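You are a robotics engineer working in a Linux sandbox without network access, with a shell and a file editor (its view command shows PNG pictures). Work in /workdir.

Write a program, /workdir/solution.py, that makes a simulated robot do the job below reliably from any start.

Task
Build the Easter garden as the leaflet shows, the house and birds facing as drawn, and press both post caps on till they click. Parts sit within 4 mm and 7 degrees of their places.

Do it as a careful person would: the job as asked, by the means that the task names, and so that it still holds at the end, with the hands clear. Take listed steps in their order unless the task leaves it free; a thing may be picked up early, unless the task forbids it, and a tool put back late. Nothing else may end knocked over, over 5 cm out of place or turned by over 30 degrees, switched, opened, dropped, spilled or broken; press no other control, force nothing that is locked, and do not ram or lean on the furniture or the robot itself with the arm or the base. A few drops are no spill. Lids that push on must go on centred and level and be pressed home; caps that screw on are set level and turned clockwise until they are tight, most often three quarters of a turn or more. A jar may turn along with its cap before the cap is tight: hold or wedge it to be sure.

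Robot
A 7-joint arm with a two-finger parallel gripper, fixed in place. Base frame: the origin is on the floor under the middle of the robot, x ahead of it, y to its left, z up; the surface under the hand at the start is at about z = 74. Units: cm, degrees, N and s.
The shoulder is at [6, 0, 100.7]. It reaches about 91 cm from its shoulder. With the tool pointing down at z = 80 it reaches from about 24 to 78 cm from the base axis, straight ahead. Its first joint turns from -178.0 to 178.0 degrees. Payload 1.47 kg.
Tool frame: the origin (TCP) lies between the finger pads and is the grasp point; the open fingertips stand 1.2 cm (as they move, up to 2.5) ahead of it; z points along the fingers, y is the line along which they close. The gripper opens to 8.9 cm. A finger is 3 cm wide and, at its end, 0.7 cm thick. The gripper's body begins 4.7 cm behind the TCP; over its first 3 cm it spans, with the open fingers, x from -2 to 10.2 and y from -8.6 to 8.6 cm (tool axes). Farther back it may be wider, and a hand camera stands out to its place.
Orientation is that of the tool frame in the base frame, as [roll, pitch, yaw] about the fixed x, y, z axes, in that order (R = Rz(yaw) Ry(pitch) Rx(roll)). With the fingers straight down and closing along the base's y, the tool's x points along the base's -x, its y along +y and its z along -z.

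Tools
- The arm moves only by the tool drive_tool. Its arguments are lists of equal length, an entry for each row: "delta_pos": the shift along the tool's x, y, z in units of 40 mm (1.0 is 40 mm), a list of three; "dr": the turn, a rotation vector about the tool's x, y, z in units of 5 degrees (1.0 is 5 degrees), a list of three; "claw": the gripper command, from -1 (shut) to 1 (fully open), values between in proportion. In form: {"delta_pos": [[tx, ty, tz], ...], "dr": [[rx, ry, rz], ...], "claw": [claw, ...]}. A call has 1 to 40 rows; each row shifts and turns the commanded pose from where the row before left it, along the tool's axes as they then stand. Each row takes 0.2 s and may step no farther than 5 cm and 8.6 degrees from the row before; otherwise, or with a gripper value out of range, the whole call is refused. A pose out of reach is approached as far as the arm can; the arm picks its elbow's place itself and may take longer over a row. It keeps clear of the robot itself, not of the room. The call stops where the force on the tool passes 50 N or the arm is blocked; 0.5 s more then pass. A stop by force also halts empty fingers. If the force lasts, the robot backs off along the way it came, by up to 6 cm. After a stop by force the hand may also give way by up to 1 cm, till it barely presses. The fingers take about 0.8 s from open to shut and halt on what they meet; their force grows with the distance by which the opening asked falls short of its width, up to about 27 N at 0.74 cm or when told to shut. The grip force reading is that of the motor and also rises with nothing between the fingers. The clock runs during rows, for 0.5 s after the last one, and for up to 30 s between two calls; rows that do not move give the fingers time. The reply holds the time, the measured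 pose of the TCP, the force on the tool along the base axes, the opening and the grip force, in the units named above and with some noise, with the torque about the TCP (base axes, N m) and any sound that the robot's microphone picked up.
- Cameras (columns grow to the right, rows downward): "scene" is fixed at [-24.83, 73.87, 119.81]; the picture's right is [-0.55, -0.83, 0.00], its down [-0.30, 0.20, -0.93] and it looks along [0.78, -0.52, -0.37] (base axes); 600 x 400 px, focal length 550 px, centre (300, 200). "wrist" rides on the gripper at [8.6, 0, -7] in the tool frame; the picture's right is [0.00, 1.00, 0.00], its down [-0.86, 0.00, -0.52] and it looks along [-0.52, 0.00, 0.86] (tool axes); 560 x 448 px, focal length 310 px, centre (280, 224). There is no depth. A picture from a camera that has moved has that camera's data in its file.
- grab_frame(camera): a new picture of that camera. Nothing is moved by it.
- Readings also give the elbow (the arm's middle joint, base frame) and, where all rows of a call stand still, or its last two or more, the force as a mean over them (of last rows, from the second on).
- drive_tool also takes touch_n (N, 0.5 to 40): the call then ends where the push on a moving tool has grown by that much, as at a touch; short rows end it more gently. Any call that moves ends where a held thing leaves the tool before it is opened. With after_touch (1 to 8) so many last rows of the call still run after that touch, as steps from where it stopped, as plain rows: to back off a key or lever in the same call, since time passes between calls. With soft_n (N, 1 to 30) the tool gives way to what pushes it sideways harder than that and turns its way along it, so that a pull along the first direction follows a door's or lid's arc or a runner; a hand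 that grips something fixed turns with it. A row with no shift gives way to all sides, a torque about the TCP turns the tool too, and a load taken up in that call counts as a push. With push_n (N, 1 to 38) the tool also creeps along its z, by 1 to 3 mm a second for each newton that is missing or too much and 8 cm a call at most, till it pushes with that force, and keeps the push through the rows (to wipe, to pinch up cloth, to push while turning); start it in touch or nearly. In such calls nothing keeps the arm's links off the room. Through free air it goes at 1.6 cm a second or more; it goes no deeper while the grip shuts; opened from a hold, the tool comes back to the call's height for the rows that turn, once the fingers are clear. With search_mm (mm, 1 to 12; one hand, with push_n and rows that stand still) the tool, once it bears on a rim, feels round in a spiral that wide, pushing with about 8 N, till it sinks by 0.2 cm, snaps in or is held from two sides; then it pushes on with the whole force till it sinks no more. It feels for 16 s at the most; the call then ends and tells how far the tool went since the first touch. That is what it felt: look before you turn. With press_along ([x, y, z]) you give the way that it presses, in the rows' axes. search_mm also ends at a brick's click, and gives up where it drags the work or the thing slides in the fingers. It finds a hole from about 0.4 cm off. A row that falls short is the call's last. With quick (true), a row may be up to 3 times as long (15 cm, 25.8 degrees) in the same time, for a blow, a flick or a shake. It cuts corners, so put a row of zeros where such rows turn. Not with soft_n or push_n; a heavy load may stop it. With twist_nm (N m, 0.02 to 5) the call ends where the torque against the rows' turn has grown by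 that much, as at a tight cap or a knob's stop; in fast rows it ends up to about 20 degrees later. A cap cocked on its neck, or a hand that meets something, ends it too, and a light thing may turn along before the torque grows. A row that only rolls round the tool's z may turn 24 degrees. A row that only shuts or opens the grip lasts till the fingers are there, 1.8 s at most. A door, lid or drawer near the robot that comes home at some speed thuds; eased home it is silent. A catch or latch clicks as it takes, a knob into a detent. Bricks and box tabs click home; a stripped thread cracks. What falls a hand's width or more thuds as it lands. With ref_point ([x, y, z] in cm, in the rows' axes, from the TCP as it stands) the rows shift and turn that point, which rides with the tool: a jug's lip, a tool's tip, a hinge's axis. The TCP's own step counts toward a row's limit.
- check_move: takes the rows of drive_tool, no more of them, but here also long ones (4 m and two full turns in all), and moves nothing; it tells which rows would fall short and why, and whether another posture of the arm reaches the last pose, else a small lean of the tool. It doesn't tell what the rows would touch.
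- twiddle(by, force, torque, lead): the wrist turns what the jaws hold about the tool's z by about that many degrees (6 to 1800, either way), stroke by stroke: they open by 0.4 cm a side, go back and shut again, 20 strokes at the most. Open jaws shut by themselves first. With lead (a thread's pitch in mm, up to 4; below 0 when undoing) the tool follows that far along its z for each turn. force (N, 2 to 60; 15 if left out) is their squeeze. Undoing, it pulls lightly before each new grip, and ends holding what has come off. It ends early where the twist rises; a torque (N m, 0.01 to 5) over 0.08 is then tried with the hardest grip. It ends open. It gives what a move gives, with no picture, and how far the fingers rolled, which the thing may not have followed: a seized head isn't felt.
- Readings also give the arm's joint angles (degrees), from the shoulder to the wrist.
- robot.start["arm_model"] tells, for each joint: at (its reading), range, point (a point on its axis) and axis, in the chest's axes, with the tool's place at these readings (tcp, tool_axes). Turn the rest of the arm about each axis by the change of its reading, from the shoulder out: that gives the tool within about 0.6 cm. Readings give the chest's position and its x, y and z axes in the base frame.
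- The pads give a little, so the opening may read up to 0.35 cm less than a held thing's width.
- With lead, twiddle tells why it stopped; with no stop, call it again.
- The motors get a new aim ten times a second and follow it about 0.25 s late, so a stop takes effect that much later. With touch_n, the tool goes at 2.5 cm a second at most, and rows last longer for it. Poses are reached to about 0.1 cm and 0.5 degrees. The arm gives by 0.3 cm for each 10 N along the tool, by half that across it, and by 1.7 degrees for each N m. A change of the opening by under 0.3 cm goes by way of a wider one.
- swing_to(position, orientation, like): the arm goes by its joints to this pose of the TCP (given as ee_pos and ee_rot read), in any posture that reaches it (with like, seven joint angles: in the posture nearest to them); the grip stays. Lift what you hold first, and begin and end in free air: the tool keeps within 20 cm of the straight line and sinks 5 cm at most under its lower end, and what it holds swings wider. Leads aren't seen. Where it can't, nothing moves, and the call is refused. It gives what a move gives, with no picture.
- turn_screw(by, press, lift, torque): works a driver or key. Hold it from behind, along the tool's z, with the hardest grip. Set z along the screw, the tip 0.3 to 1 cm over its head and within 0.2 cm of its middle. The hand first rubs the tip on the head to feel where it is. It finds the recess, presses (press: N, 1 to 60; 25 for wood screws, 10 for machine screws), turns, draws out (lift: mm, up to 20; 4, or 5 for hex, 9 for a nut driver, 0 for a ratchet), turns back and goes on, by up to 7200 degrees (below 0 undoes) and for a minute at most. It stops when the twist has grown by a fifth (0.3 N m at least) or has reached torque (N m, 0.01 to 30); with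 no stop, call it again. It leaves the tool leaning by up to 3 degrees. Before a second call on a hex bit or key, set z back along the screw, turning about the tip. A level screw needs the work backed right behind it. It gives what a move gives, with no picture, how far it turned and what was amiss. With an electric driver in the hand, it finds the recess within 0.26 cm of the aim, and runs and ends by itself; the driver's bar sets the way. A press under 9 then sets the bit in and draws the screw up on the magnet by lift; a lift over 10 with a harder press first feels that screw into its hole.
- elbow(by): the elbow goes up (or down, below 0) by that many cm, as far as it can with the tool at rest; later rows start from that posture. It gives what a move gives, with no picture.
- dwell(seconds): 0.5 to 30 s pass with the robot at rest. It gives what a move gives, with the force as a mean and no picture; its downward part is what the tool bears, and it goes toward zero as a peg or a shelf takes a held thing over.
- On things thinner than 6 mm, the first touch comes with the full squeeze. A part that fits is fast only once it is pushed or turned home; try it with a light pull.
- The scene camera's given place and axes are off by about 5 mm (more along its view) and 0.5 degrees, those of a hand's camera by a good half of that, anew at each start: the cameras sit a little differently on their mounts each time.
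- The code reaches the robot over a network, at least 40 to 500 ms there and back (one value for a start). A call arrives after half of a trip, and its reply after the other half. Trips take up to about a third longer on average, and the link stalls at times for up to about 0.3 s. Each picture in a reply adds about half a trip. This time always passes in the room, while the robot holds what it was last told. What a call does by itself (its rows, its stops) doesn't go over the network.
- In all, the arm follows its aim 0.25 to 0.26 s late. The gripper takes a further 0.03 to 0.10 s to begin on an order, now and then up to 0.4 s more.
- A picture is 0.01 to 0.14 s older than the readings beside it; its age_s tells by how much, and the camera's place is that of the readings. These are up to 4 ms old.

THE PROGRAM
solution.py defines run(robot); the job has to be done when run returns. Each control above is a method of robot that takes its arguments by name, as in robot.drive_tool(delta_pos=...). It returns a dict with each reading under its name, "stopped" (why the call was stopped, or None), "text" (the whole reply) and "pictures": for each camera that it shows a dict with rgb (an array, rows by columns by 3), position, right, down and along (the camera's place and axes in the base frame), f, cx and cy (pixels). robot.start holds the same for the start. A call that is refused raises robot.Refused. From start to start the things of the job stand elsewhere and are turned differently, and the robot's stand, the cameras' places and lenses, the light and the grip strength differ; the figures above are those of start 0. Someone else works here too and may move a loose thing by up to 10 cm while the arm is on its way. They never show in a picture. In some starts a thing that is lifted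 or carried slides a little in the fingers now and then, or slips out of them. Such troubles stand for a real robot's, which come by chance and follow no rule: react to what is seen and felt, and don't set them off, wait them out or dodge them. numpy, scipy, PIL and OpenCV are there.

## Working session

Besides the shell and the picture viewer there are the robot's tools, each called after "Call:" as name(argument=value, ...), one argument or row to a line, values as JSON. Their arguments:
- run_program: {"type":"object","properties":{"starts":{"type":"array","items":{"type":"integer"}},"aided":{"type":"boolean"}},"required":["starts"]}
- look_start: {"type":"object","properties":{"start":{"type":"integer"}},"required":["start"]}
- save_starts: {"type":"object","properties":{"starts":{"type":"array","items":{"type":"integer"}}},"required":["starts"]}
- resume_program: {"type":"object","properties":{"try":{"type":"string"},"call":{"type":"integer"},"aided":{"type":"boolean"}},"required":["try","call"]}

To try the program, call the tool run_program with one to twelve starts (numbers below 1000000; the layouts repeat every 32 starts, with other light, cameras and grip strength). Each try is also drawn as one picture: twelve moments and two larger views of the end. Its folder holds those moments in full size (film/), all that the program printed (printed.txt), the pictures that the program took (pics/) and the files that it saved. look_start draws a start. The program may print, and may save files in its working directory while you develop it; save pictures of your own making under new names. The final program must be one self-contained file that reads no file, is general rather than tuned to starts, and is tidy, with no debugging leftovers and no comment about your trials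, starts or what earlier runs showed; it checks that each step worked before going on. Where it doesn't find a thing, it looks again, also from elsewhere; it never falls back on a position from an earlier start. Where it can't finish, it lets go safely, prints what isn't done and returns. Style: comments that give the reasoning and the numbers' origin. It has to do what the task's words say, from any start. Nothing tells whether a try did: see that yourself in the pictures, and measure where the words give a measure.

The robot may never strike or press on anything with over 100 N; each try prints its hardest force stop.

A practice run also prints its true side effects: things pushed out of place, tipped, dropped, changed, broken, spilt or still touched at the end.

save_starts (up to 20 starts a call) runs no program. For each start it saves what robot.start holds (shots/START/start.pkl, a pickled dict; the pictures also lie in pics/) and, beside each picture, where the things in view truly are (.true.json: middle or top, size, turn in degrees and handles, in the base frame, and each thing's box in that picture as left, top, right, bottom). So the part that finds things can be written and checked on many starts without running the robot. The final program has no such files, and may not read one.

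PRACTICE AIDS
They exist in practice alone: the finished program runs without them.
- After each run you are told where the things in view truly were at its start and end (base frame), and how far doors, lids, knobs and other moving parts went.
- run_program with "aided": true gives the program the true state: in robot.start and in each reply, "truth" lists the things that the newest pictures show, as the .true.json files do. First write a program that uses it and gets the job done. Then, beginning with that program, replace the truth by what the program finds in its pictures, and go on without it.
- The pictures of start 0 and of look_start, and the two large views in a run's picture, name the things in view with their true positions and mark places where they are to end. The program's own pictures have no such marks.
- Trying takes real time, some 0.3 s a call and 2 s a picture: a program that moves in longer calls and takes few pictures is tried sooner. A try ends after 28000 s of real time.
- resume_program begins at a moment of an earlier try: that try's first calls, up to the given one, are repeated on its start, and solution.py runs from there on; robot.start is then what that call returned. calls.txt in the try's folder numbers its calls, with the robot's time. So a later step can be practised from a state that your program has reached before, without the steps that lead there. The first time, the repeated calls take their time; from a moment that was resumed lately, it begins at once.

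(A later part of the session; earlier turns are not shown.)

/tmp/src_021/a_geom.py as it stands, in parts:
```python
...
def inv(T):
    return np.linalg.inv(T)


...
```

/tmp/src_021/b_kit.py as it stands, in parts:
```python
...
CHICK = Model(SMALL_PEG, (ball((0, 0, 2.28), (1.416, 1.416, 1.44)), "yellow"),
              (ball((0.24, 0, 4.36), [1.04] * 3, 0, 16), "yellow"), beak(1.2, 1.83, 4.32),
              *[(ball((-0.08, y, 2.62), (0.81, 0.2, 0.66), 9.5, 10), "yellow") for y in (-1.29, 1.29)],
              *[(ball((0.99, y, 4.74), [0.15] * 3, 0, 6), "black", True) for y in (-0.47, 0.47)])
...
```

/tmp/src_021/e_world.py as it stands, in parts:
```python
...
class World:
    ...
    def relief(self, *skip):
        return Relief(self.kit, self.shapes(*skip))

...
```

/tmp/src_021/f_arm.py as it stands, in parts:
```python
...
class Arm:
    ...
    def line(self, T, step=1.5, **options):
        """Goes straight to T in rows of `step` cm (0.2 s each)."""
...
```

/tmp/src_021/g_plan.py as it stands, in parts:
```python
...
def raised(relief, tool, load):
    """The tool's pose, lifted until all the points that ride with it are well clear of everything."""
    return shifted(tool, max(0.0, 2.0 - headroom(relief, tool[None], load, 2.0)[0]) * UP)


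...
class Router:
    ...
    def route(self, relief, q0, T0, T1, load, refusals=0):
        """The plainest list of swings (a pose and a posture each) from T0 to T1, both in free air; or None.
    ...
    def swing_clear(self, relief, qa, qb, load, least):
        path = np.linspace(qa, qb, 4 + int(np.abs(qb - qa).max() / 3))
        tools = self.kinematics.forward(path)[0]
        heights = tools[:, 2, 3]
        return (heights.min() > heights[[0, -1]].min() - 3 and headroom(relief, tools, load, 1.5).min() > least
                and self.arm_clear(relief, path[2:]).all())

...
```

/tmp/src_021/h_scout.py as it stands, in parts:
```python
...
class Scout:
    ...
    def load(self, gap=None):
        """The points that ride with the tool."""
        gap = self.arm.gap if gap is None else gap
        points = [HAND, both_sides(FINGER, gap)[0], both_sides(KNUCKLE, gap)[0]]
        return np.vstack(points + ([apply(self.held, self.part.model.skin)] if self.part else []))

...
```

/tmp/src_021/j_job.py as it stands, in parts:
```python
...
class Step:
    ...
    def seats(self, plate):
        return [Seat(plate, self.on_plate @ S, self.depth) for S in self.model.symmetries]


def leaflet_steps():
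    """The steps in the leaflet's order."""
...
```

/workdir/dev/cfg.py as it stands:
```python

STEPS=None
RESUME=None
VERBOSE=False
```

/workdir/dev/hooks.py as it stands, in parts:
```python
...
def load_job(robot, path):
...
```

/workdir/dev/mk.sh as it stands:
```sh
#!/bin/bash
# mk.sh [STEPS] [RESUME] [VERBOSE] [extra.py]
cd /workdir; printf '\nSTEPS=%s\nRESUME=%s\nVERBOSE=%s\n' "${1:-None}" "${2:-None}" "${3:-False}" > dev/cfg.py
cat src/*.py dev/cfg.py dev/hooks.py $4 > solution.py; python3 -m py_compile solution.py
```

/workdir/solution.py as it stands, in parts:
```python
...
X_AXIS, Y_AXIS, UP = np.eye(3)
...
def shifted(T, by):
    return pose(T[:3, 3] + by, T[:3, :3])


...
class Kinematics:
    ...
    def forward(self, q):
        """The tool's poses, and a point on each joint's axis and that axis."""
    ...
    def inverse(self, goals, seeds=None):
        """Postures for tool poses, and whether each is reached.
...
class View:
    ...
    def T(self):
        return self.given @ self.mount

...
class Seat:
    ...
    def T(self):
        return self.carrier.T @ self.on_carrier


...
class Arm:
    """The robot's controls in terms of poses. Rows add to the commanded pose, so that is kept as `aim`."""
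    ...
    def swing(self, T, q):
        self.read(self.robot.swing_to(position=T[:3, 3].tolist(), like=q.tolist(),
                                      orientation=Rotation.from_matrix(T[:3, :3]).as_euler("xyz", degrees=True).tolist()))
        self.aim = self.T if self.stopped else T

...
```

Call:
run_program(
  starts=[8,10,11,12,15,16],
)

```text
start 8: the program ran to its end; ended at 1577 s after 871 calls; force stops 0; side effects: none; picture: runs/021_start8/film.png
truly, at the start (base frame, cm): fence picket middle [30.8, 56.9, 78.6], turned -45.0 degrees; fence picket middle [34.3, 53.4, 78.6], turned -45.0 degrees; fence picket middle [37.8, 49.9, 78.6], turned -45.0 degrees; fence picket middle [25.8, 52.0, 78.6], turned -45.0 degrees; fence picket middle [29.3, 48.4, 78.6], turned -45.0 degrees; fence picket middle [32.9, 44.9, 78.6], turned -45.0 degrees; fence post middle [22.3, 44.9, 78.0], turned -45.0 degrees; fence post middle [26.9, 40.3, 78.0], turned -45.0 degrees; fence rail middle [37.5, 20.5, 75.8], turned -45.0 degrees; hen house middle [64.5, -5.9, 78.0], turned 11.0 degrees; hen house roof middle [50.4, 5.0, 76.0], turned 31.0 degrees; wooden tulip middle [56.7, 15.4, 75.3], turned 168.0 degrees; wooden tulip middle [60.6, 14.0, 75.3], turned 28.0 degrees; wooden tulip middle [75.0, 21.5, 75.0], turned 125.0 degrees; wooden hen middle [34.3, 15.2, 77.7], turned 9.0 degrees; peg chick middle [56.2, -7.6, 77.3], turned 72.0 degrees
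truly, at the end (base frame, cm): fence picket middle [58.1, 29.1, 79.3], turned 135.0 degrees; fence picket middle [55.7, 31.4, 79.3], turned 135.0 degrees; fence picket middle [53.3, 33.9, 79.3], turned 135.0 degrees; fence picket middle [50.9, 36.3, 79.3], turned 135.0 degrees; fence picket middle [48.5, 38.6, 79.3], turned 135.0 degrees; fence picket middle [46.1, 41.1, 79.3], turned -45.0 degrees; fence post middle [60.6, 26.6, 78.7], turned -45.0 degrees; fence post middle [43.6, 43.6, 78.7], turned -45.0 degrees; fence rail middle [52.1, 35.1, 80.6], turned 135.0 degrees; hen house middle [41.7, 37.7, 78.9], turned -45.0 degrees; hen house roof middle [41.7, 37.8, 82.6], turned 135.0 degrees; wooden tulip middle [52.4, 28.6, 79.0], turned -133.0 degrees; wooden tulip middle [54.7, 26.2, 79.0], turned -135.0 degrees; wooden tulip middle [57.1, 23.9, 79.0], turned -129.0 degrees; wooden hen middle [47.9, 31.7, 78.6], turned -45.0 degrees; peg chick middle [47.2, 25.3, 78.2], turned -43.0 degrees
The chick: it sits too badly in the fingers.
The garden is built, and both caps have clicked.

start 10: the program ran to its end; ended at 1313 s after 735 calls; force stops 0; side effects: none; picture: runs/021_start10/film.png
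truly, at the start (base frame, cm): fence picket middle [52.0, 18.5, 78.6], turned -90.0 degrees; fence picket middle [52.0, 13.5, 78.6], turned -90.0 degrees; fence picket middle [52.0, 8.5, 78.6], turned -90.0 degrees; fence picket middle [45.0, 18.5, 78.6], turned -90.0 degrees; fence picket middle [45.0, 13.5, 78.6], turned -90.0 degrees; fence picket middle [45.0, 8.5, 78.6], turned -90.0 degrees; fence post middle [37.5, 16.0, 78.0], turned -90.0 degrees; fence post middle [37.5, 9.5, 78.0], turned -90.0 degrees; fence rail middle [31.0, -12.0, 75.8], turned -90.0 degrees; hen house middle [30.5, -44.0, 78.0], turned 169.0 degrees; hen house roof middle [40.5, -48.3, 76.0], turned -180.0 degrees; wooden tulip middle [48.9, -51.1, 75.0], turned 36.0 degrees; wooden tulip middle [49.7, -41.1, 75.3], turned -19.0 degrees; wooden tulip middle [38.7, -38.7, 75.3], turned 100.0 degrees; wooden hen middle [25.6, -16.7, 77.7], turned 0.0 degrees; peg chick middle [30.0, -50.2, 77.3], turned 20.0 degrees
truly, at the end (base frame, cm): fence picket middle [51.6, -20.5, 79.3], turned 90.0 degrees; fence picket middle [51.5, -17.1, 79.3], turned 90.0 degrees; fence picket middle [51.6, -13.7, 79.3], turned 90.0 degrees; fence picket middle [51.6, -10.3, 79.3], turned 90.0 degrees; fence picket middle [51.6, -6.9, 79.3], turned 90.0 degrees; fence picket middle [51.5, -3.5, 79.3], turned 90.0 degrees; fence post middle [51.6, -24.0, 78.7], turned -180.0 degrees; fence post middle [51.5, 0.0, 78.7], turned -90.0 degrees; fence rail middle [51.6, -12.0, 80.6], turned -90.0 degrees; hen house middle [46.2, -2.8, 78.9], turned -90.0 degrees; hen house roof middle [46.1, -2.8, 82.6], turned 90.0 degrees; wooden tulip middle [47.2, -16.8, 79.0], turned 171.0 degrees; wooden tulip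 middle [47.2, -20.1, 79.0], turned 163.0 degrees; wooden tulip middle [47.2, -23.4, 79.0], turned -177.0 degrees; wooden hen middle [46.1, -11.4, 78.6], turned -91.0 degrees; peg chick middle [40.9, -7.2, 78.2], turned -90.0 degrees
The garden is built, and both caps have clicked.

start 11: the program ran to its end; ended at 1341 s after 722 calls; force stops 0; side effects: none; picture: runs/021_start11/film.png
truly, at the start (base frame, cm): fence picket middle [27.2, 60.5, 78.6], turned -45.0 degrees; fence picket middle [30.8, 56.9, 78.6], turned -45.0 degrees; fence picket middle [34.3, 53.4, 78.6], turned -45.0 degrees; fence picket middle [22.3, 55.5, 78.6], turned -45.0 degrees; fence picket middle [25.8, 52.0, 78.6], turned -45.0 degrees; fence picket middle [29.3, 48.4, 78.6], turned -45.0 degrees; fence post middle [18.7, 48.4, 78.0], turned -45.0 degrees; fence post middle [23.3, 43.8, 78.0], turned -45.0 degrees; fence rail middle [33.9, 24.0, 75.8], turned -45.0 degrees; hen house middle [54.7, 16.6, 78.0], turned -46.0 degrees; hen house roof middle [65.4, -2.6, 75.8], turned -101.0 degrees; wooden tulip middle [75.1, 11.6, 75.0], turned 17.0 degrees; wooden tulip middle [68.1, 14.2, 75.3], turned -127.0 degrees; wooden tulip middle [60.4, 8.4, 75.3], turned 87.0 degrees; wooden hen middle [56.6, -1.1, 77.7], turned -119.0 degrees; peg chick middle [39.4, 8.8, 77.3], turned -91.0 degrees
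truly, at the end (base frame, cm): fence picket middle [54.5, 32.6, 79.3], turned 135.0 degrees; fence picket middle [52.1, 35.0, 79.3], turned 135.0 degrees; fence picket middle [49.7, 37.4, 79.3], turned 135.0 degrees; fence picket middle [47.3, 39.8, 79.3], turned 135.0 degrees; fence picket middle [44.9, 42.2, 79.3], turned -45.0 degrees; fence picket middle [42.5, 44.6, 79.3], turned -45.0 degrees; fence post middle [57.0, 30.2, 78.7], turned -135.0 degrees; fence post middle [40.0, 47.1, 78.7], turned 45.0 degrees; fence rail middle [48.5, 38.7, 80.6], turned -45.0 degrees; hen house middle [38.2, 41.3, 78.9], turned -45.0 degrees; hen house roof middle [38.2, 41.4, 82.6], turned 135.0 degrees; wooden tulip middle [48.8, 32.1, 79.0], turned 180.0 degrees; wooden tulip middle [51.1, 29.8, 79.0], turned -139.0 degrees; wooden tulip middle [53.5, 27.5, 79.0], turned -127.0 degrees; wooden hen middle [44.3, 35.2, 78.6], turned -44.0 degrees; peg chick middle [43.6, 28.9, 78.2], turned -46.0 degrees
The roof: the fingers didn't get it.
The garden is built, and both caps have clicked.

start 12: the program ran to its end; ended at 1457 s after 849 calls; force stops 0; side effects: none; picture: runs/021_start12/film.png
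truly, at the start (base frame, cm): fence picket middle [34.3, 60.5, 78.6], turned -45.0 degrees; fence picket middle [37.8, 56.9, 78.6], turned -45.0 degrees; fence picket middle [41.4, 53.4, 78.6], turned -45.0 degrees; fence picket middle [29.3, 55.5, 78.6], turned -45.0 degrees; fence picket middle [32.9, 52.0, 78.6], turned -45.0 degrees; fence picket middle [36.4, 48.4, 78.6], turned -45.0 degrees; fence post middle [25.8, 48.4, 78.0], turned -45.0 degrees; fence post middle [30.4, 43.8, 78.0], turned -45.0 degrees; fence rail middle [41.0, 24.0, 75.8], turned -45.0 degrees; hen house middle [61.1, 17.8, 78.0], turned -124.0 degrees; hen house roof middle [38.0, 15.9, 75.9], turned -138.0 degrees; wooden tulip middle [65.0, 22.4, 75.3], turned 87.0 degrees; wooden tulip middle [66.8, -1.9, 75.3], turned -129.0 degrees; wooden tulip middle [45.0, 11.5, 75.3], turned 43.0 degrees; wooden hen middle [81.4, 11.5, 77.7], turned 150.0 degrees; peg chick middle [76.9, 6.1, 77.3], turned 40.0 degrees
truly, at the end (base frame, cm): fence picket middle [61.7, 32.6, 79.3], turned 135.0 degrees; fence picket middle [59.2, 35.0, 79.3], turned 135.0 degrees; fence picket middle [56.9, 37.4, 79.3], turned 135.0 degrees; fence picket middle [54.5, 39.8, 79.3], turned 135.0 degrees; fence picket middle [52.1, 42.2, 79.3], turned 135.0 degrees; fence picket middle [49.7, 44.6, 79.3], turned -45.0 degrees; fence post middle [64.2, 30.1, 78.7], turned -45.0 degrees; fence post middle [47.2, 47.1, 78.7], turned 45.0 degrees; fence rail middle [55.6, 38.6, 80.6], turned -45.0 degrees; hen house middle [45.3, 41.4, 78.9], turned -45.0 degrees; hen house roof middle [45.3, 41.4, 82.6], turned -45.0 degrees; wooden tulip middle [55.9, 32.2, 79.0], turned -149.0 degrees; wooden tulip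 middle [58.2, 29.8, 79.0], turned -170.0 degrees; wooden tulip middle [60.6, 27.4, 79.0], turned -136.0 degrees; wooden hen middle [51.4, 35.3, 78.6], turned -45.0 degrees; peg chick middle [44.8, 34.5, 78.2], turned -46.0 degrees
The red tulip: it slipped out of the fingers.
The hen: it didn't go in.
The chick: no way there.
The garden is built, and both caps have clicked.

start 15: the program ran to its end; ended at 1447 s after 842 calls; force stops 0; side effects: none; picture: runs/021_start15/film.png
truly, at the start (base frame, cm): fence picket middle [57.0, 23.5, 78.6], turned -90.0 degrees; fence picket middle [57.0, 18.5, 78.6], turned -90.0 degrees; fence picket middle [57.0, 13.5, 78.6], turned -90.0 degrees; fence picket middle [50.0, 23.5, 78.6], turned -90.0 degrees; fence picket middle [50.0, 18.5, 78.6], turned -90.0 degrees; fence picket middle [50.0, 13.5, 78.6], turned -90.0 degrees; fence post middle [42.5, 21.0, 78.0], turned -90.0 degrees; fence post middle [42.5, 14.5, 78.0], turned -90.0 degrees; fence rail middle [36.0, -7.0, 75.8], turned -90.0 degrees; hen house middle [70.0, -34.4, 77.4], turned -156.0 degrees; hen house roof middle [35.3, -43.4, 76.0], turned -94.0 degrees; wooden tulip middle [33.8, -22.6, 75.3], turned 46.0 degrees; wooden tulip middle [49.0, -45.6, 75.2], turned 113.0 degrees; wooden tulip middle [40.6, -20.9, 75.3], turned -92.0 degrees; wooden hen middle [53.3, -37.6, 77.7], turned -123.0 degrees; peg chick middle [29.7, -36.8, 77.3], turned 161.0 degrees
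truly, at the end (base frame, cm): fence picket middle [56.6, -15.5, 79.3], turned 90.0 degrees; fence picket middle [56.6, -12.1, 79.3], turned 90.0 degrees; fence picket middle [56.6, -8.7, 79.3], turned 90.0 degrees; fence picket middle [56.5, -5.3, 79.3], turned 90.0 degrees; fence picket middle [56.6, -1.9, 79.3], turned 90.0 degrees; fence picket middle [56.5, 1.5, 79.3], turned -90.0 degrees; fence post middle [56.6, -19.0, 78.7], turned -180.0 degrees; fence post middle [56.5, 5.0, 78.7], turned 1.0 degrees; fence rail middle [56.6, -7.0, 80.6], turned -90.0 degrees; hen house middle [51.1, 2.2, 78.9], turned -90.0 degrees; hen house roof middle [51.1, 2.2, 82.6], turned 90.0 degrees; wooden tulip middle [52.2, -11.8, 79.0], turned -175.0 degrees; wooden tulip middle [52.2, -15.1, 79.0], turned 130.0 degrees; wooden tulip middle [52.2, -18.4, 79.0], turned 170.0 degrees; wooden hen middle [51.1, -6.4, 78.6], turned -90.0 degrees; peg chick middle [46.2, -10.4, 78.2], turned -90.0 degrees
The garden is built, and both caps have clicked.

start 16: the program ran to its end; ended at 1577 s after 914 calls; force stops 0; side effects: none; picture: runs/021_start16/film.png
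truly, at the start (base frame, cm): fence picket middle [16.6, 71.1, 78.6], turned -45.0 degrees; fence picket middle [20.2, 67.5, 78.6], turned -45.0 degrees; fence picket middle [23.7, 64.0, 78.6], turned -45.0 degrees; fence picket middle [11.7, 66.1, 78.6], turned -45.0 degrees; fence picket middle [15.2, 62.6, 78.6], turned -45.0 degrees; fence picket middle [18.7, 59.0, 78.6], turned -45.0 degrees; fence post middle [8.1, 59.0, 78.0], turned -45.0 degrees; fence post middle [12.7, 54.4, 78.0], turned -45.0 degrees; fence rail middle [23.3, 34.6, 75.8], turned -45.0 degrees; hen house middle [22.3, 23.4, 77.4], turned 134.0 degrees; hen house roof middle [33.0, 17.2, 76.0], turned 57.0 degrees; wooden tulip middle [40.3, 9.6, 75.0], turned -52.0 degrees; wooden tulip middle [64.6, 34.0, 75.0], turned 148.0 degrees; wooden tulip middle [45.8, 16.8, 75.3], turned -12.0 degrees; wooden hen middle [65.0, 24.5, 77.7], turned 148.0 degrees; peg chick middle [63.4, 35.8, 75.4], turned -9.0 degrees
truly, at the end (base frame, cm): fence picket middle [43.9, 43.3, 79.3], turned -45.0 degrees; fence picket middle [41.5, 45.7, 79.3], turned -45.0 degrees; fence picket middle [39.1, 48.0, 79.3], turned -45.0 degrees; fence picket middle [36.7, 50.4, 79.3], turned -45.0 degrees; fence picket middle [34.3, 52.9, 79.3], turned -45.0 degrees; fence picket middle [31.9, 55.3, 79.3], turned -45.0 degrees; fence post middle [46.4, 40.8, 78.7], turned 45.0 degrees; fence post middle [29.4, 57.8, 78.7], turned -45.0 degrees; fence rail middle [37.9, 49.3, 80.6], turned -45.0 degrees; hen house middle [27.6, 52.0, 78.9], turned -45.0 degrees; hen house roof middle [27.6, 51.9, 82.6], turned 135.0 degrees; wooden tulip middle [38.2, 42.7, 79.0], turned 80.0 degrees; wooden tulip middle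 [40.5, 40.4, 79.0], turned 162.0 degrees; wooden tulip middle [42.8, 38.1, 79.0], turned -168.0 degrees; wooden hen middle [33.6, 45.8, 78.6], turned -45.0 degrees; peg chick middle [27.0, 45.1, 78.2], turned -45.0 degrees
The pink tulip: the arm stopped: the held thing left the tool; the commanded pose is now the measured one.
Setting it down: it slipped out of the fingers.
The chick: it slipped out of the fingers.
The chick: it isn't where it was.
The garden is built, and both caps have clicked.
```

```bash
cd /workdir; for s in 8 10 11 12 15 16; do python3 -W ignore dev/sumlog.py 21s$s | cut -c1-200 | grep -vE "^[0-9]+/[0-9]+s [0-9]+ [a-z ]+#0 \[plate c[0-9.]+ w[0-9.]+ l[0-9/]+\]rr\.{1,3}$"; done
```

```text
## 21s8

51/126s 1 post#0 [plate c0.0 w1.60 l0/0]rr.....
86/181s 2 picket#0 [plate c0.0 w0.50 l0/0]rr....^
388/708s 13 red tulip#0 [mat c13.2 w0.60 l0/1]r
412/813s 13 red tulip#1 [plate c4.3 w2.15 l50/33]rr.
441/854s 14 pink tulip#0 [none] [R mat c1.3 w7.35 l6/6]
466/900s 14 pink tulip#1 [plate c4.4 w2.15 l40/42]rr.
495/939s 15 purple tulip#0 [mat c9.8 w2.15 l10/16]r
524/1001s 15 purple tulip#1 [plate c4.4 w2.15 l50/32]rr.
600/1116s 17 chick#0 [none] [mat c16.8 w2.90 l30/24] R(-0.26,-0.02,0.14;3,s1) replan now
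628/1164s 17 chick#1 [holders c28.5 w2.90 l30/68] R(-0.29,-0.05,0.08;-4,s2) replan now !!replan it sits too badly in the fingers recover holdingr
664/1220s 17 chick#2 [holders c25.4 w2.90 l30/68] refrr.^.. hs:True^
708/1299s 17 chick#3 [plate c2.0 w2.90 l20/20] R(-0.10,0.01,0.29;-0,s2) replan nowr.
778/1388s 19 egg#0 [plate c1.5 w2.60 l20/20] R(-0.18,-0.02,0.23;-0,s-3)r.^..^.^. hs:True^.^..^r.^.^.^. hs:True^ inspect all
end 1592s
## 21s10

99/194s 3 picket#0 [plate c0.0 w0.50 l0/0]rr...^.
129/242s 4 picket#0 [plate c0.0 w0.50 l0/0] R(0.13,-0.04,1.13;2,s-0) replan nowr. R(-0.18,0.03,-0.06;-1,s0).
250/440s 9 cap#0 [mat c23.6 w2.02 l10/11]r
276/555s 9 cap#1 [plate c7.9 w2.02 l60/27]rr....
384/784s 12 roof#0 [plate c0.3 w4.80 l0/0]rr.^
414/838s 13 red tulip#0 [mat c12.9 w2.15 l0/9]r
440/965s 13 red tulip#1 [plate c4.2 w2.15 l50/32]rr.
470/1005s 14 pink tulip#0 [R mat c1.6 w2.64 l19/19]
492/1089s 14 pink tulip#1 [plate c4.2 w2.15 l50/33]rr.
549/1172s 16 hen#0 [plate c2.5 w2.60 l10/10]rr......
641/1306s 18 chick#0 [plate c5.7 w2.90 l10/10]r R(-0.15,0.01,0.04;-3,s0).
682/1360s 19 egg#0 [plate c1.6 w2.60 l20/20] R(-0.10,-0.03,0.16;0,s-10) replan nowr..... inspect all
end 1444s
## 21s11

146/271s 5 picket#0 [plate c0.0 w0.50 l0/0]rr......^
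211/389s 7 picket#0 [plate c0.0 w0.50 l0/0]rr.^.
241/440s 8 rail#0 [plate c1.4 w1.70 l0/0] R(0.10,0.01,-0.15;1,s-0) replan nowr.
362/649s 12 roof#0 [plate c0.4 w4.80 l5/3] !!pick the fingers didn't get it
377/668s 12 roof#1 [plate c0.4 w4.80 l0/0]rr.
416/722s 13 red tulip#0 [mat c12.3 w2.15 l10/4]r
443/830s 13 red tulip#1 [plate c4.2 w2.15 l50/33]rr.
472/872s 14 pink tulip#0 [R mat c1.2 w2.38 l18/18]
498/965s 14 pink tulip#1 [plate c7.4 w2.15 l30/52]rr.
559/1095s 16 hen#0 [plate c0.3 w2.60 l0/0]rr.^..
682/1281s 19 egg#0 [plate c8.7 w2.60 l60/26]r R(0.02,-0.00,0.01;1,s5). inspect all
end 1394s
## 21s12

49/121s 1 post#0 [plate c0.0 w1.60 l0/0]rr.^
250/424s 9 cap#0 [R mat c0.7 w2.10 l2/2]
273/544s 9 cap#1 [plate c10.3 w2.02 l10/78]rr.
304/640s 10 cap#0 [plate c1.6 w2.02 l10/10]r R(-0.17,-0.01,0.08;-6,s-0).
333/694s 11 house#0 [plate c0.0 w4.80 l0/0] R(-0.15,0.03,0.08;-1,s-0)r.^.^.^..^
418/831s 13 red tulip#0 [R mat c1.0 w2.52 l14/14] !!work_on it slipped out of the fingers
439/940s 13 red tulip#1 search red tulip [plate c4.7 w2.15 l50/33]rr.
542/1075s 16 hen#0 [holders c5.1 w2.60 l20/20] R(-0.23,-0.01,0.17;-1,s0)r.^.^. hs:False R(-0.13,-0.00,0.20;-1,s-0).^.^.^r.^.^.^ !!insert it didn't go in recover holdingr
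628/1228s 16 hen#1 [plate c0.3 w2.60 l0/0]rr.
712/1335s 18 chick#0 [plate c2.9 w2.90 l30/30] ref ref ref ref !!work_on no way there recover holdingr
746/1368s 18 chick#1 [plate c2.4 w2.90 l20/20]rr....^
792/1429s 19 egg#0 [plate c1.5 w2.60 l20/20] R(-0.10,0.08,0.23;-0,s1)r....... inspect all
end 1524s
## 21s15

303/492s 10 cap#0 [mat c21.7 w2.02 l20/6]r
329/603s 10 cap#1 [plate c1.6 w2.02 l0/0]rr.
460/788s 14 pink tulip#0 [R mat c1.4 w2.77 l8/8]
488/859s 14 pink tulip#1 [plate c6.6 w2.15 l30/53]rr.
518/900s 15 purple tulip#0 [plate c4.9 w2.15 l40/43] refrr.
669/1106s 19 egg#0 [mat c10.8 w2.60 l0/4]r
695/1190s 19 egg#1 [plate c6.6 w2.60 l60/26]r R(0.00,0.09,0.02;0,s10)..^..^....r........ R(0.01,0.01,0.03;2,s-14) R(-0.01,0.06,0.00;-0,s9) replan nowr........ R(0.15,0.00,-0.09;3,s-0)...^....^. R(0.04
end 1472s
## 21s16

23/83s 0 post#0 [plate c0.0 w1.60 l0/0]rr.....
59/147s 1 post#0 [plate c0.0 w1.60 l0/0] R(-0.13,-0.02,0.10;-1,s-0)r.
132/252s 4 picket#0 [plate c0.0 w0.50 l0/0]rr...^.
357/622s 12 roof#0 [plate c0.4 w4.80 l10/10] R(-0.01,0.01,0.16;2,s0)r.
416/714s 14 pink tulip#0 [none] [R mat c0.8 w7.20 l5/5] <436:thud> <437:left the tool> !!work_on the arm stopped: the held thing left the tool; the commanded  recover holding
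437/746s 14 pink tulip#1 search pink tulip [R mat c0.3 w2.57 l13/13]
465/834s 14 pink tulip#2 [mat c9.0 w2.15 l0/4]r
489/913s 14 pink tulip#3 [plate c3.7 w2.15 l60/23]rr.
519/954s 15 purple tulip#0 [plate c3.5 w2.15 l50/33] ref R(-0.02,-0.25,0.06;-0,s-0)r.
551/997s 16 hen#0 [plate c0.3 w2.60 l0/0] R(-0.07,-0.00,0.13;0,s-0)r.
593/1053s 17 chick#0 [none] [mat c18.8 w2.90 l0/24]r
625/1105s 17 chick#1 [holders c29.3 w2.90 l62/44] R(0.35,0.13,0.53;-2,s0) replan now R(-0.17,-0.49,0.14;-4,s1) <652:left the tool> !!sink it slipped out of the fingers
653/1157s 17 chick#2 search chick [none] [mat c16.6 w2.90 l20/25] R(0.08,0.07,-0.20;6,s-3) replan now
687/1216s 17 chick#3 [holders c15.8 w2.90 l60/38] R(0.04,0.07,-0.04;2,s7) replan nowr. hs:True^
723/1290s 17 chick#4 [plate c1.8 w2.90 l20/20] R(0.09,-0.02,0.16;-0,s-1) R(-0.10,-0.00,0.16;1,s0)...
764/1344s 18 chick#0 [plate c2.4 w2.90 l20/20] !!last_look it isn't where it was
774/1356s 18 chick#1 [none] [mat c16.2 w2.90 l19/18]r
804/1398s 18 chick#2 [holders c23.6 w2.90 l60/44]rr.
836/1448s 18 chick#3 [plate c1.8 w2.90 l20/20] R(-0.10,-0.01,0.34;-2,s4) replan nowr...
875/1497s 19 egg#0 [plate c1.6 w2.60 l20/20]rr. inspect all
end 1565s
```

View /workdir/runs/021_start12/film.png

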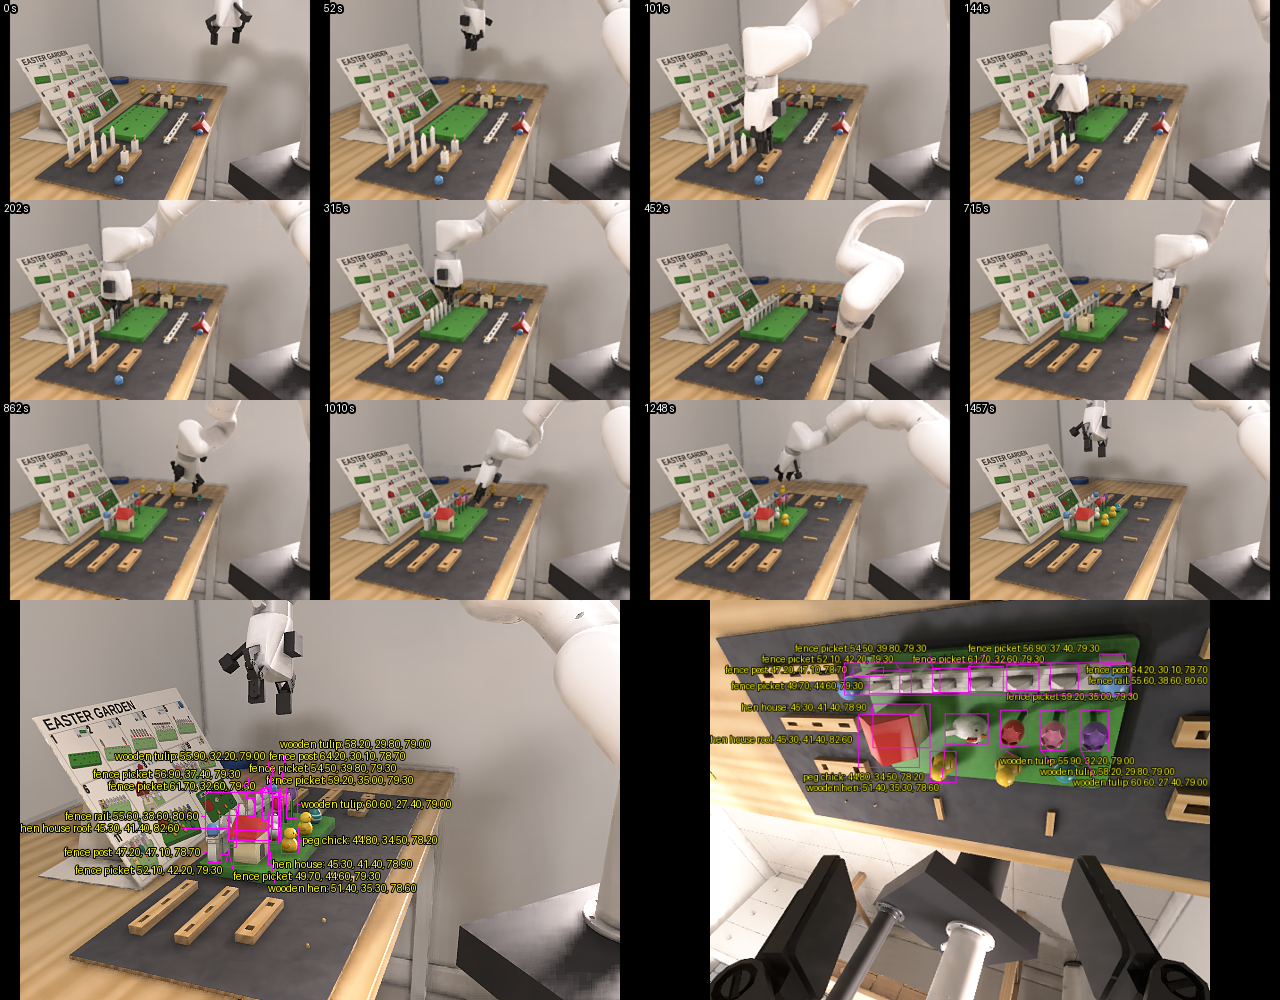

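```bash
cd /workdir; awk '/==== 18 chick move 0/,/==== 18 chick move 1/' runs/021_start12/log.txt | cut -c1-200; awk '/==== 19 egg move 1/,/inspect/' runs/021_start15/log.txt | grep -vE "^\[.*\] +\. " | cut -c1-170
```

```text
[ 712  1335] work_on ==== 18 chick move 0
[ 720  1344]   identify -> chick [35.48 27.46  2.18] tilt 0 yaw -178 sup 0.87 paint 2.7 area 27.1 merit 143.8
[ 720  1345]   plan -> to plate [ 3.49 10.29  0.91] tilt 0 yaw -90 cost 2.9 risk 1.8 w 2.90 open 3.9 lean 30/30 cam [-0.5 -0.7 -0.5] [ 0.7 -0.6 -0.5] tcp [0.35 0.42 4.14]
[ 724  1349]     last_look -> [ 0.    0.01 -0.  ]
[ 728  1353]   pick -> gap 2.74 of 2.9 off [ 0.01 -0.    0.03]
[ 731  1355]   REFUSED swing_to it found no way there; nothing moved
[ 733  1356]   REFUSED swing_to it found no way there; nothing moved
[ 735  1357]   REFUSED swing_to it found no way there; nothing moved
[ 737  1358]   REFUSED swing_to it found no way there; nothing moved
[ 737  1358]   SETBACK in work_on no way there
[ 737  1358] recover holding
[ 739  1362]   regard -> True foot moved [-0.04  0.01  0.06] turn(tool) [ 1.  -0.8  2.1] spin -2.3
[ 742  1366]   . 2 F [-0.1, 0.0, 0.5] gap 2.74  | row 9: TOUCH | 
[ 746  1368] work_on ==== 18 chick move 1
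[ 695  1190] work_on ==== 19 egg move 1
[ 702  1198]   identify -> egg [16.01 -1.09  1.23] tilt 86 yaw 119 sup 0.99 paint 1.9 area 24.6 merit 121.0
[ 702  1199]   plan -> to plate [ 9.58 10.64  0.86] tilt 0 yaw -90 cost 6.6 risk 5.5 w 2.60 open 3.4 lean 60/26 cam [-0.4  0.3  0.9] [ 0.  -0.9 -0.4] tcp [1.31 0.05 4.18]
[ 705  1203]     last_look -> [ 0.   -0.01 -0.01]
[ 709  1207]   pick -> gap 2.57 of 2.6 off [0.03 0.   0.11]
[ 713  1214]   regard -> True foot moved [-0.03 -0.03  0.06] turn(tool) [ 1.8 -0.7  1.7] spin -2.4
[ 716  1218]     regard -> True foot moved [0.   0.09 0.02] turn(tool) [-5.8  0.4 -8.9] spin 10.5
[ 719  1226]     sink -> aim [-0.  0.] -0.0 hover [-0.02  0.05  1.48] end [0.12 0.08 1.09] -0.0 F [-0.5  0.3  1.9]
[ 722  1232]     sink -> aim [-0.02 -0.  ] -0.1 hover [-0.09 -0.07  1.37] end [-0.11 -0.02  1.  ] -0.1 F [-0.4  0.1  1. ]
[ 723  1236]     sink -> HARD aim [-0.11 -0.02] -0.1 hover [-0.11 -0.02  1.  ] end [-0.12 -0.01  1.  ] -0.0 F [-0.1 -0.2  1. ]
[ 725  1241]     sink -> aim [-0.02 -0.  ] -0.1 hover [ 0.   -0.08  1.39] end [0.07 0.03 1.08] -0.0 F [-0.6 -0.2  1.2]
[ 728  1249]     sink -> aim [-0.08 -0.  ] -0.1 hover [-0.05 -0.09  1.4 ] end [-0.11 -0.01  1.02] -0.1 F [-0.4 -0.7  0. ]
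[ 729  1252]     sink -> HARD aim [-0.11 -0.01] -0.1 hover [-0.11 -0.01  1.02] end [-0.14 -0.03  1.02] 0.1 F [-0.1 -0.7  0. ]
[ 732  1257]     sink -> aim [-0.08 -0.  ] -0.1 hover [-0.06 -0.09  1.42] end [0.   0.01 1.06] 0.0 F [-1.   0.   0.5]
[ 735  1264]     sink -> aim [-0.11 -0.02] -0.5 hover [-0.13 -0.12  1.38] end [-0.15 -0.06  1.03] -0.5 F [-0.3 -1.5  1.2]
[ 738  1272]     sink -> aim [-0.09  0.02] -0.0 hover [-0.06 -0.06  1.34] end [-0.06  0.07  1.06] -0.5 F [-0.2 -0.3  0.2]
[ 740  1275]     sink -> aim [-0.07 -0.04] 0.3 hover [-0.08 -0.08  1.4 ] end [-0.06 -0.12  1.08] 0.4 F [-0.3  0.3  0.5]
[ 742  1278]     regard -> True foot moved [ 0.04  0.   -0.02] turn(tool) [-1.6  1.7 -2.5] spin 2.9
[ 745  1286]     sink -> aim [-0.  0.] -0.0 hover [-0.08  0.06  1.36] end [0.05 0.01 1.06] 0.3 F [ 0.2  0.  -0.3]
[ 748  1292]     sink -> aim [-0.09  0.02] -0.5 hover [-0.17 -0.05  1.36] end [-0.1   0.04  1.07] -0.5 F [0.1 0.9 1.9]
[ 750  1296]     sink -> aim [ 0.11 -0.05] -0.7 hover [ 0.13 -0.08  1.29] end [ 0.17 -0.06  1.07] -1.0 F [-1.3 -0.3 -0.1]
[ 753  1302]     sink -> aim [-0.04 -0.06] 0.4 hover [-0.11 -0.02  1.39] end [ 0.   -0.09  1.07] 0.3 F [0.1 0.  0.7]
[ 756  1310]     sink -> aim [-0.13 -0.  ] 0.5 hover [-0.21  0.07  1.38] end [-0.17 -0.01  1.02] 0.8 F [ 0.6 -0.8  0.2]
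[ 759  1315]     sink -> aim [0.02 0.11] 0.5 hover [-0.01  0.15  1.34] end [0.03 0.16 1.07] 0.3 F [0.1 1.3 0.5]
[ 762  1322]     sink -> aim [ 0.22 -0.01] -0.9 hover [ 0.19 -0.04  1.38] end [0.28 0.01 1.07] -0.6 F [ 0.1 -0.3 -0.2]
[ 764  1326]     sink -> aim [-0.22  0.08] -1.1 hover [-0.29  0.09  1.39] end [-0.13  0.06  1.08] -1.1 F [-0.3  0.   0.1]
[ 766  1329]     regard -> True foot moved [0.01 0.01 0.03] turn(tool) [ 6.6  2.  12.8] spin -14.5
[ 769  1333]   regard -> True foot moved [-0.01  0.06  0.  ] turn(tool) [-5.3 -0.3 -7.4] spin 9.0
[ 769  1333]   replan now
[ 772  1336]       track -> plate True [0.07 0.02] -0.04
[ 772  1336]     regard -> True foot moved [ 0.01 -0.   -0.  ] turn(tool) [0.8 0.3 1.2] spin -1.5
[ 775  1342]     sink -> aim [-0.  0.] -0.0 hover [0.04 0.05 1.41] end [0.12 0.05 1.06] 0.1 F [-0.5  0.5  0.7]
[ 778  1347]     sink -> aim [-0.03  0.  ] 0.4 hover [-0.06  0.02  1.4 ] end [-0.04  0.02  1.06] 0.1 F [-0.3 -0.4  0.5]
[ 781  1352]     sink -> aim [ 0.02 -0.03] 0.2 hover [ 0.07 -0.02  1.41] end [0.14 0.05 1.06] 0.1 F [-0.3 -0.1  0. ]
[ 784  1358]     sink -> aim [-0.04 -0.03] 0.4 hover [-0.15 -0.13  1.53] end [-0.09 -0.13  1.06] 0.5 F [ 0.3 -0.8  0.6]
[ 787  1364]     sink -> aim [-0.03  0.  ] 0.4 hover [-0.01  0.    1.37] end [-0.02  0.05  1.06] 0.5 F [0.1 1.  0.5]
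[ 790  1369]     sink -> aim [ 0.03 -0.06] -0.2 hover [-0.04 -0.1   1.34] end [ 0.08 -0.01  1.06] -0.1 F [ 0.1 -0.8  1.7]
[ 793  1375]     sink -> aim [-0.16  0.04] -0.2 hover [-0.22 -0.05  1.38] end [-0.18  0.03  1.06] 0.0 F [ 0.5 -0.1  0.4]
[ 796  1380]     sink -> aim [ 0.07 -0.11] 1.3 hover [ 0.04 -0.17  1.42] end [ 0.09 -0.07  1.06] 1.3 F [ 0.2 -0.7  0.3]
[ 798  1384]     regard -> True foot moved [ 0.15  0.   -0.09] turn(tool) [-0.2  3.3  0.1] spin -0.2
[ 800  1387]     sink -> aim [-0.  0.] -0.0 hover [-0.11  0.02  1.28] end [-0.01 -0.    1.08] 0.1 F [-1.   0.   0.6]
[ 802  1390]     sink -> aim [0.09 0.01] 0.6 hover [0.17 0.07 1.4 ] end [0.13 0.06 1.07] 0.6 F [ 0.  -0.3  1.2]
[ 805  1397]     sink -> aim [-0.11 -0.01] 0.1 hover [-0.12 -0.02  1.41] end [-0.14 -0.02  1.01] 0.1 F [ 0.9 -0.3  0.8]
[ 806  1400]     sink -> HARD aim [-0.14 -0.02] 0.1 hover [-0.14 -0.02  1.01] end [-0.15 -0.02  1.  ] 0.2 F [0.6 0.3 0.2]
[ 809  1405]     sink -> aim [-0.11 -0.01] 0.1 hover [-0.02 -0.04  1.29] end [-0.14 -0.01  1.04] 0.1 F [0.9 0.2 1.2]
[ 811  1408]     sink -> aim [-0.07 -0.02] 0.2 hover [ 0.04 -0.03  1.36] end [ 0.   -0.04  1.09] 0.1 F [ 0.3 -0.2  0.2]
[ 814  1413]     sink -> aim [-0.17  0.03] -2.0 hover [-0.19  0.12  1.33] end [-0.16  0.06  1.07] -1.9 F [-1.6  0.1 -0.1]
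[ 818  1422]     sink -> aim [-0.17 -0.09] 1.4 hover [-0.15 -0.    1.39] end [-0.2  -0.06  1.  ] 1.3 F [0.4 0.4 0.7]
[ 819  1426]     sink -> HARD aim [-0.2  -0.06] 1.3 hover [-0.2  -0.06  1.  ] end [-0.2  -0.05  1.  ] 1.4 F [ 0.7 -0.2  1. ]
[ 821  1430]     sink -> aim [-0.18 -0.07] -1.6 hover [-0.11 -0.04  1.29] end [-0.04  0.02  1.07] -1.7 F [-0.5 -0.2  1.5]
[ 823  1433]     regard -> True foot moved [ 0.04 -0.02 -0.03] turn(tool) [5.  1.5 7.1] spin -8.8
[ 827  1447]     sink -> aim [-0.  0.] 0.0 hover [-0.02 -0.04  1.43] end [-0.15 -0.07  0.01] 0.0 F [0.7 0.3 1.5]
[ 832  1453]   standing -> egg -0.01 n1 [ 0.02  0.02 -0.01] turn 0.6
[ 832  1453] inspect all
```

```bash
cd /workdir; cat > dev/x_swing.py <<'E'

def run(robot):
    np.set_printoptions(precision=1, suppress=True, linewidth=200)
    arm = Arm(robot); kin = arm.kinematics
    qa = np.array([19., 58, -5, 52, -18, 47, -135]); A = kin.forward(qa)[0][0]
    hi = shifted(A, 14 * UP); qh = kin.inverse(hi, qa)[0][0]
    def go(tag, T, q):
        try: arm.swing(T, q); print(tag, 'ok', arm.q, arm.stopped); return True
        except robot.Refused as e: print(tag, 'REFUSED', T[:3, 3], q, 'from', arm.q); return False
    mid = qh.copy(); mid[0] = 30; mid[1] = 10; mid[3] = 90
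    go('mid', kin.forward(mid)[0][0], mid); go('hi', hi, qh)
    for base, name in ((qh, 'hi'), (qa, 'A')):
        B = kin.forward(base)[0][0]; go(name, B, base)
        for d in (25, 50, 100):
            q = base + [0, 0, 0, 0, 0, 0, d]
            if go(f'{name} q7+{d}', kin.forward(q)[0][0], q): go('back', B, base)
    for q in ([17, 47, -3, 58, -5, 59, -85], [17, 47, -3, 58, -5, 59, -135], [15, 38, -2, 71, 7, 63, -33], [15, 38, -2, 71, 7, 63, -135], [11, 20, 4, 101, 32, 67, 68]):
        q = np.array(q, float)
        if go('route', kin.forward(q)[0][0], q): go('back', A, qa)
    go('hi', hi, qh)
E
cat src/*.py dev/x_swing.py > solution.py
```

```text
(no output)
```

Call:
run_program(
  starts=[13],
)

```text
start 13: the program ran to its end; ended at 58 s after 27 calls; force stops 0; side effects: none; picture: runs/022_start13/film.png
truly, at the start (base frame, cm): fence picket middle [34.3, 60.5, 78.6], turned -45.0 degrees; fence picket middle [37.8, 56.9, 78.6], turned -45.0 degrees; fence picket middle [41.4, 53.4, 78.6], turned -45.0 degrees; fence picket middle [29.3, 55.5, 78.6], turned -45.0 degrees; fence picket middle [32.9, 52.0, 78.6], turned -45.0 degrees; fence picket middle [36.4, 48.4, 78.6], turned -45.0 degrees; fence post middle [25.8, 48.4, 78.0], turned -45.0 degrees; fence post middle [30.4, 43.8, 78.0], turned -45.0 degrees; fence rail middle [41.0, 24.0, 75.8], turned -45.0 degrees; hen house middle [70.3, 9.4, 77.4], turned -77.0 degrees; hen house roof middle [50.0, 7.8, 76.0], turned 147.0 degrees; wooden tulip middle [64.5, 24.9, 75.3], turned 147.0 degrees; wooden tulip middle [69.9, 23.1, 75.9], turned -119.0 degrees; wooden hen middle [68.6, 1.9, 77.7], turned 90.0 degrees; peg chick middle [62.7, -2.0, 77.3], turned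 -95.0 degrees; peg chick middle [63.0, 16.4, 75.9], turned 151.0 degrees
truly, at the end (base frame, cm): fence picket middle [34.3, 60.5, 78.6], turned -45.0 degrees; fence picket middle [37.8, 56.9, 78.6], turned -45.0 degrees; fence picket middle [41.4, 53.4, 78.6], turned -45.0 degrees; fence picket middle [29.3, 55.5, 78.6], turned -45.0 degrees; fence picket middle [32.9, 52.0, 78.6], turned -45.0 degrees; fence picket middle [36.4, 48.4, 78.6], turned -45.0 degrees; fence post middle [25.8, 48.4, 78.0], turned -45.0 degrees; fence post middle [30.4, 43.8, 78.0], turned -45.0 degrees; fence rail middle [41.0, 24.0, 75.8], turned -45.0 degrees; hen house middle [70.3, 9.4, 77.4], turned -77.0 degrees; hen house roof middle [50.0, 7.8, 76.0], turned 147.0 degrees; wooden tulip middle [64.5, 24.9, 75.3], turned 147.0 degrees; wooden tulip middle [69.9, 23.1, 75.9], turned -119.0 degrees; wooden tulip middle [84.0, 4.6, 74.7], turned -104.0 degrees; wooden hen middle [68.6, 1.9, 77.7], turned 90.0 degrees; peg chick middle [62.7, -2.0, 77.3], turned -95.0 degrees
mid ok [  30.3   10.1  -10.3   89.9   -7.4   76.3 -145. ] None
hi REFUSED [ 83.5  17.7 102.6] [  18.6   69.1  -10.3    9.9   -7.6   76.1 -145.1] from [  30.3   10.1  -10.3   89.9   -7.4   76.3 -145. ]
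hi ok [  18.8   68.6  -10.7   10.8   -7.3   76.  -144.9] None
hi q7+25 ok [  18.6   69.9  -11.8    8.6   -6.2   76.6 -120. ] None
back ok [  18.9   67.8  -10.4   12.4   -7.7   75.3 -144.7] None
hi q7+50 ok [ 18.8  68.8 -12.7  10.4  -5.3  75.9 -95.2] None
back ok [  18.5   68.9   -9.5   10.1   -8.1   76.1 -145.2] None
hi q7+100 ok [ 18.7  69.8 -14.3   8.8  -3.7  76.4 -45.2] None
back ok [  18.5   68.6   -8.4   10.7   -9.5   75.9 -144.8] None
A ok [  18.7   57.8   -4.4   52.2  -18.6   47.  -134.7] None
A q7+25 ok [  18.8   57.9   -4.5   52.2  -18.3   46.9 -110. ] None
back ok [  18.5   58.3   -3.9   51.3  -18.9   47.7 -134.6] None
A q7+50 ok [ 19.8  58.   -6.6  52.3 -16.3  46.5 -85.6] None
back ok [  18.3   57.7   -3.5   52.4  -19.7   46.9 -134.3] None
A q7+100 ok [ 19.2  58.1  -5.3  51.9 -17.6  47.  -35.1] None
back ok [  18.3   58.1   -3.5   51.8  -19.8   47.2 -134.4] None
route ok [ 16.5  46.9  -2.2  58.1  -5.5  58.9 -84.7] None
back ok [  18.    57.8   -3.    52.3  -20.2   46.9 -134.1] None
route ok [  16.5   47.    -1.9   58.    -6.1   58.9 -134.6] None
back ok [  20.    58.2   -6.9   51.8  -15.9   47.2 -135.8] None
route ok [ 15.1  37.9  -2.1  71.2   7.2  62.7 -33.2] None
back ok [  17.3   58.1   -1.4   51.6  -21.9   47.7 -133.5] None
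route ok [  15.4   37.9   -2.4   71.3    7.1   62.8 -134.8] None
back ok [  18.7   58.2   -4.4   51.5  -18.4   47.6 -134.8] None
route ok [ 12.6  20.    2.1 101.   32.5  67.3  67.8] None
back ok [  17.3   58.    -1.4   52.   -22.2   47.4 -133.1] None
hi REFUSED [ 83.5  17.7 102.6] [  18.6   69.1  -10.3    9.9   -7.6   76.1 -145.1] from [  17.3   58.    -1.4   52.   -22.2   47.4 -133.1]
```

```bash
cd /workdir; sed -n '724,732p' runs/021_start12/calls.txt; cat > dev/x_swing.py <<'E'

def run(robot):
    job = load_job(robot, '/workdir/runs/021_start12/state0712.pkl'); arm = job.arm; kin = arm.kinematics; W = job.world
    np.set_printoptions(precision=0, suppress=True, linewidth=200)
    arm.aim = arm.T; arm.asked_gap = 0
    part = min((p for p in W.parts if p.model is CHICK and p.carrier is None), key=lambda p: 0); T0 = part.T
    job.part, job.held = part, inv(arm.T) @ shifted(T0, 1.5 * UP); part.T = None; relief = W.relief(); load = job.load()
    seat = leaflet_steps()[18].seats(W.plate)[0]
    A = raised(relief, arm.aim, load); arm.line(A); qa = arm.q.copy(); print('at', A[:3, 3], qa, arm.gap)
    B = raised(relief, seat.T @ inv(job.held), load)
    def go(tag, T, q):
        was = arm.q
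        try: arm.swing(T, q); print(tag, 'ok', T[:3, 3], arm.q); return True
        except robot.Refused as e: print(tag, 'REFUSED', T[:3, 3], q); return False
    for r in (0, 2):
        for k, sw in enumerate(job.router.route(relief, arm.q, arm.T, B, load, r)):
            if not go(f'r{r}.{k}', *sw): break
        bad = sw; here, qh = arm.aim, arm.q.copy()
        for tag, q in (('no q7', np.r_[bad[1][:6], qh[6]]), ('only q7', np.r_[qh[:6], bad[1][6]]), ('half', (qh + bad[1]) / 2), ('quarter', (3 * qh + bad[1]) / 4)):
            T = kin.forward(q)[0][0]
            if job.router.swing_clear(relief, qh, q, load, 1.0) and go(tag, T, q): go('back', here, qh)
        go('home', A, qa)
E
dev/mk.sh None None False dev/x_swing.py
```

```text
724 1248.5 s grab_frame
725 1250.5 s drive_tool
726 1252.5 s drive_tool
727 1253.8 s drive_tool
728 1256.0 s drive_tool
729 1257.5 s drive_tool
730 1258.5 s swing_to
731 1259.6 s swing_to
732 1260.8 s swing_to
```

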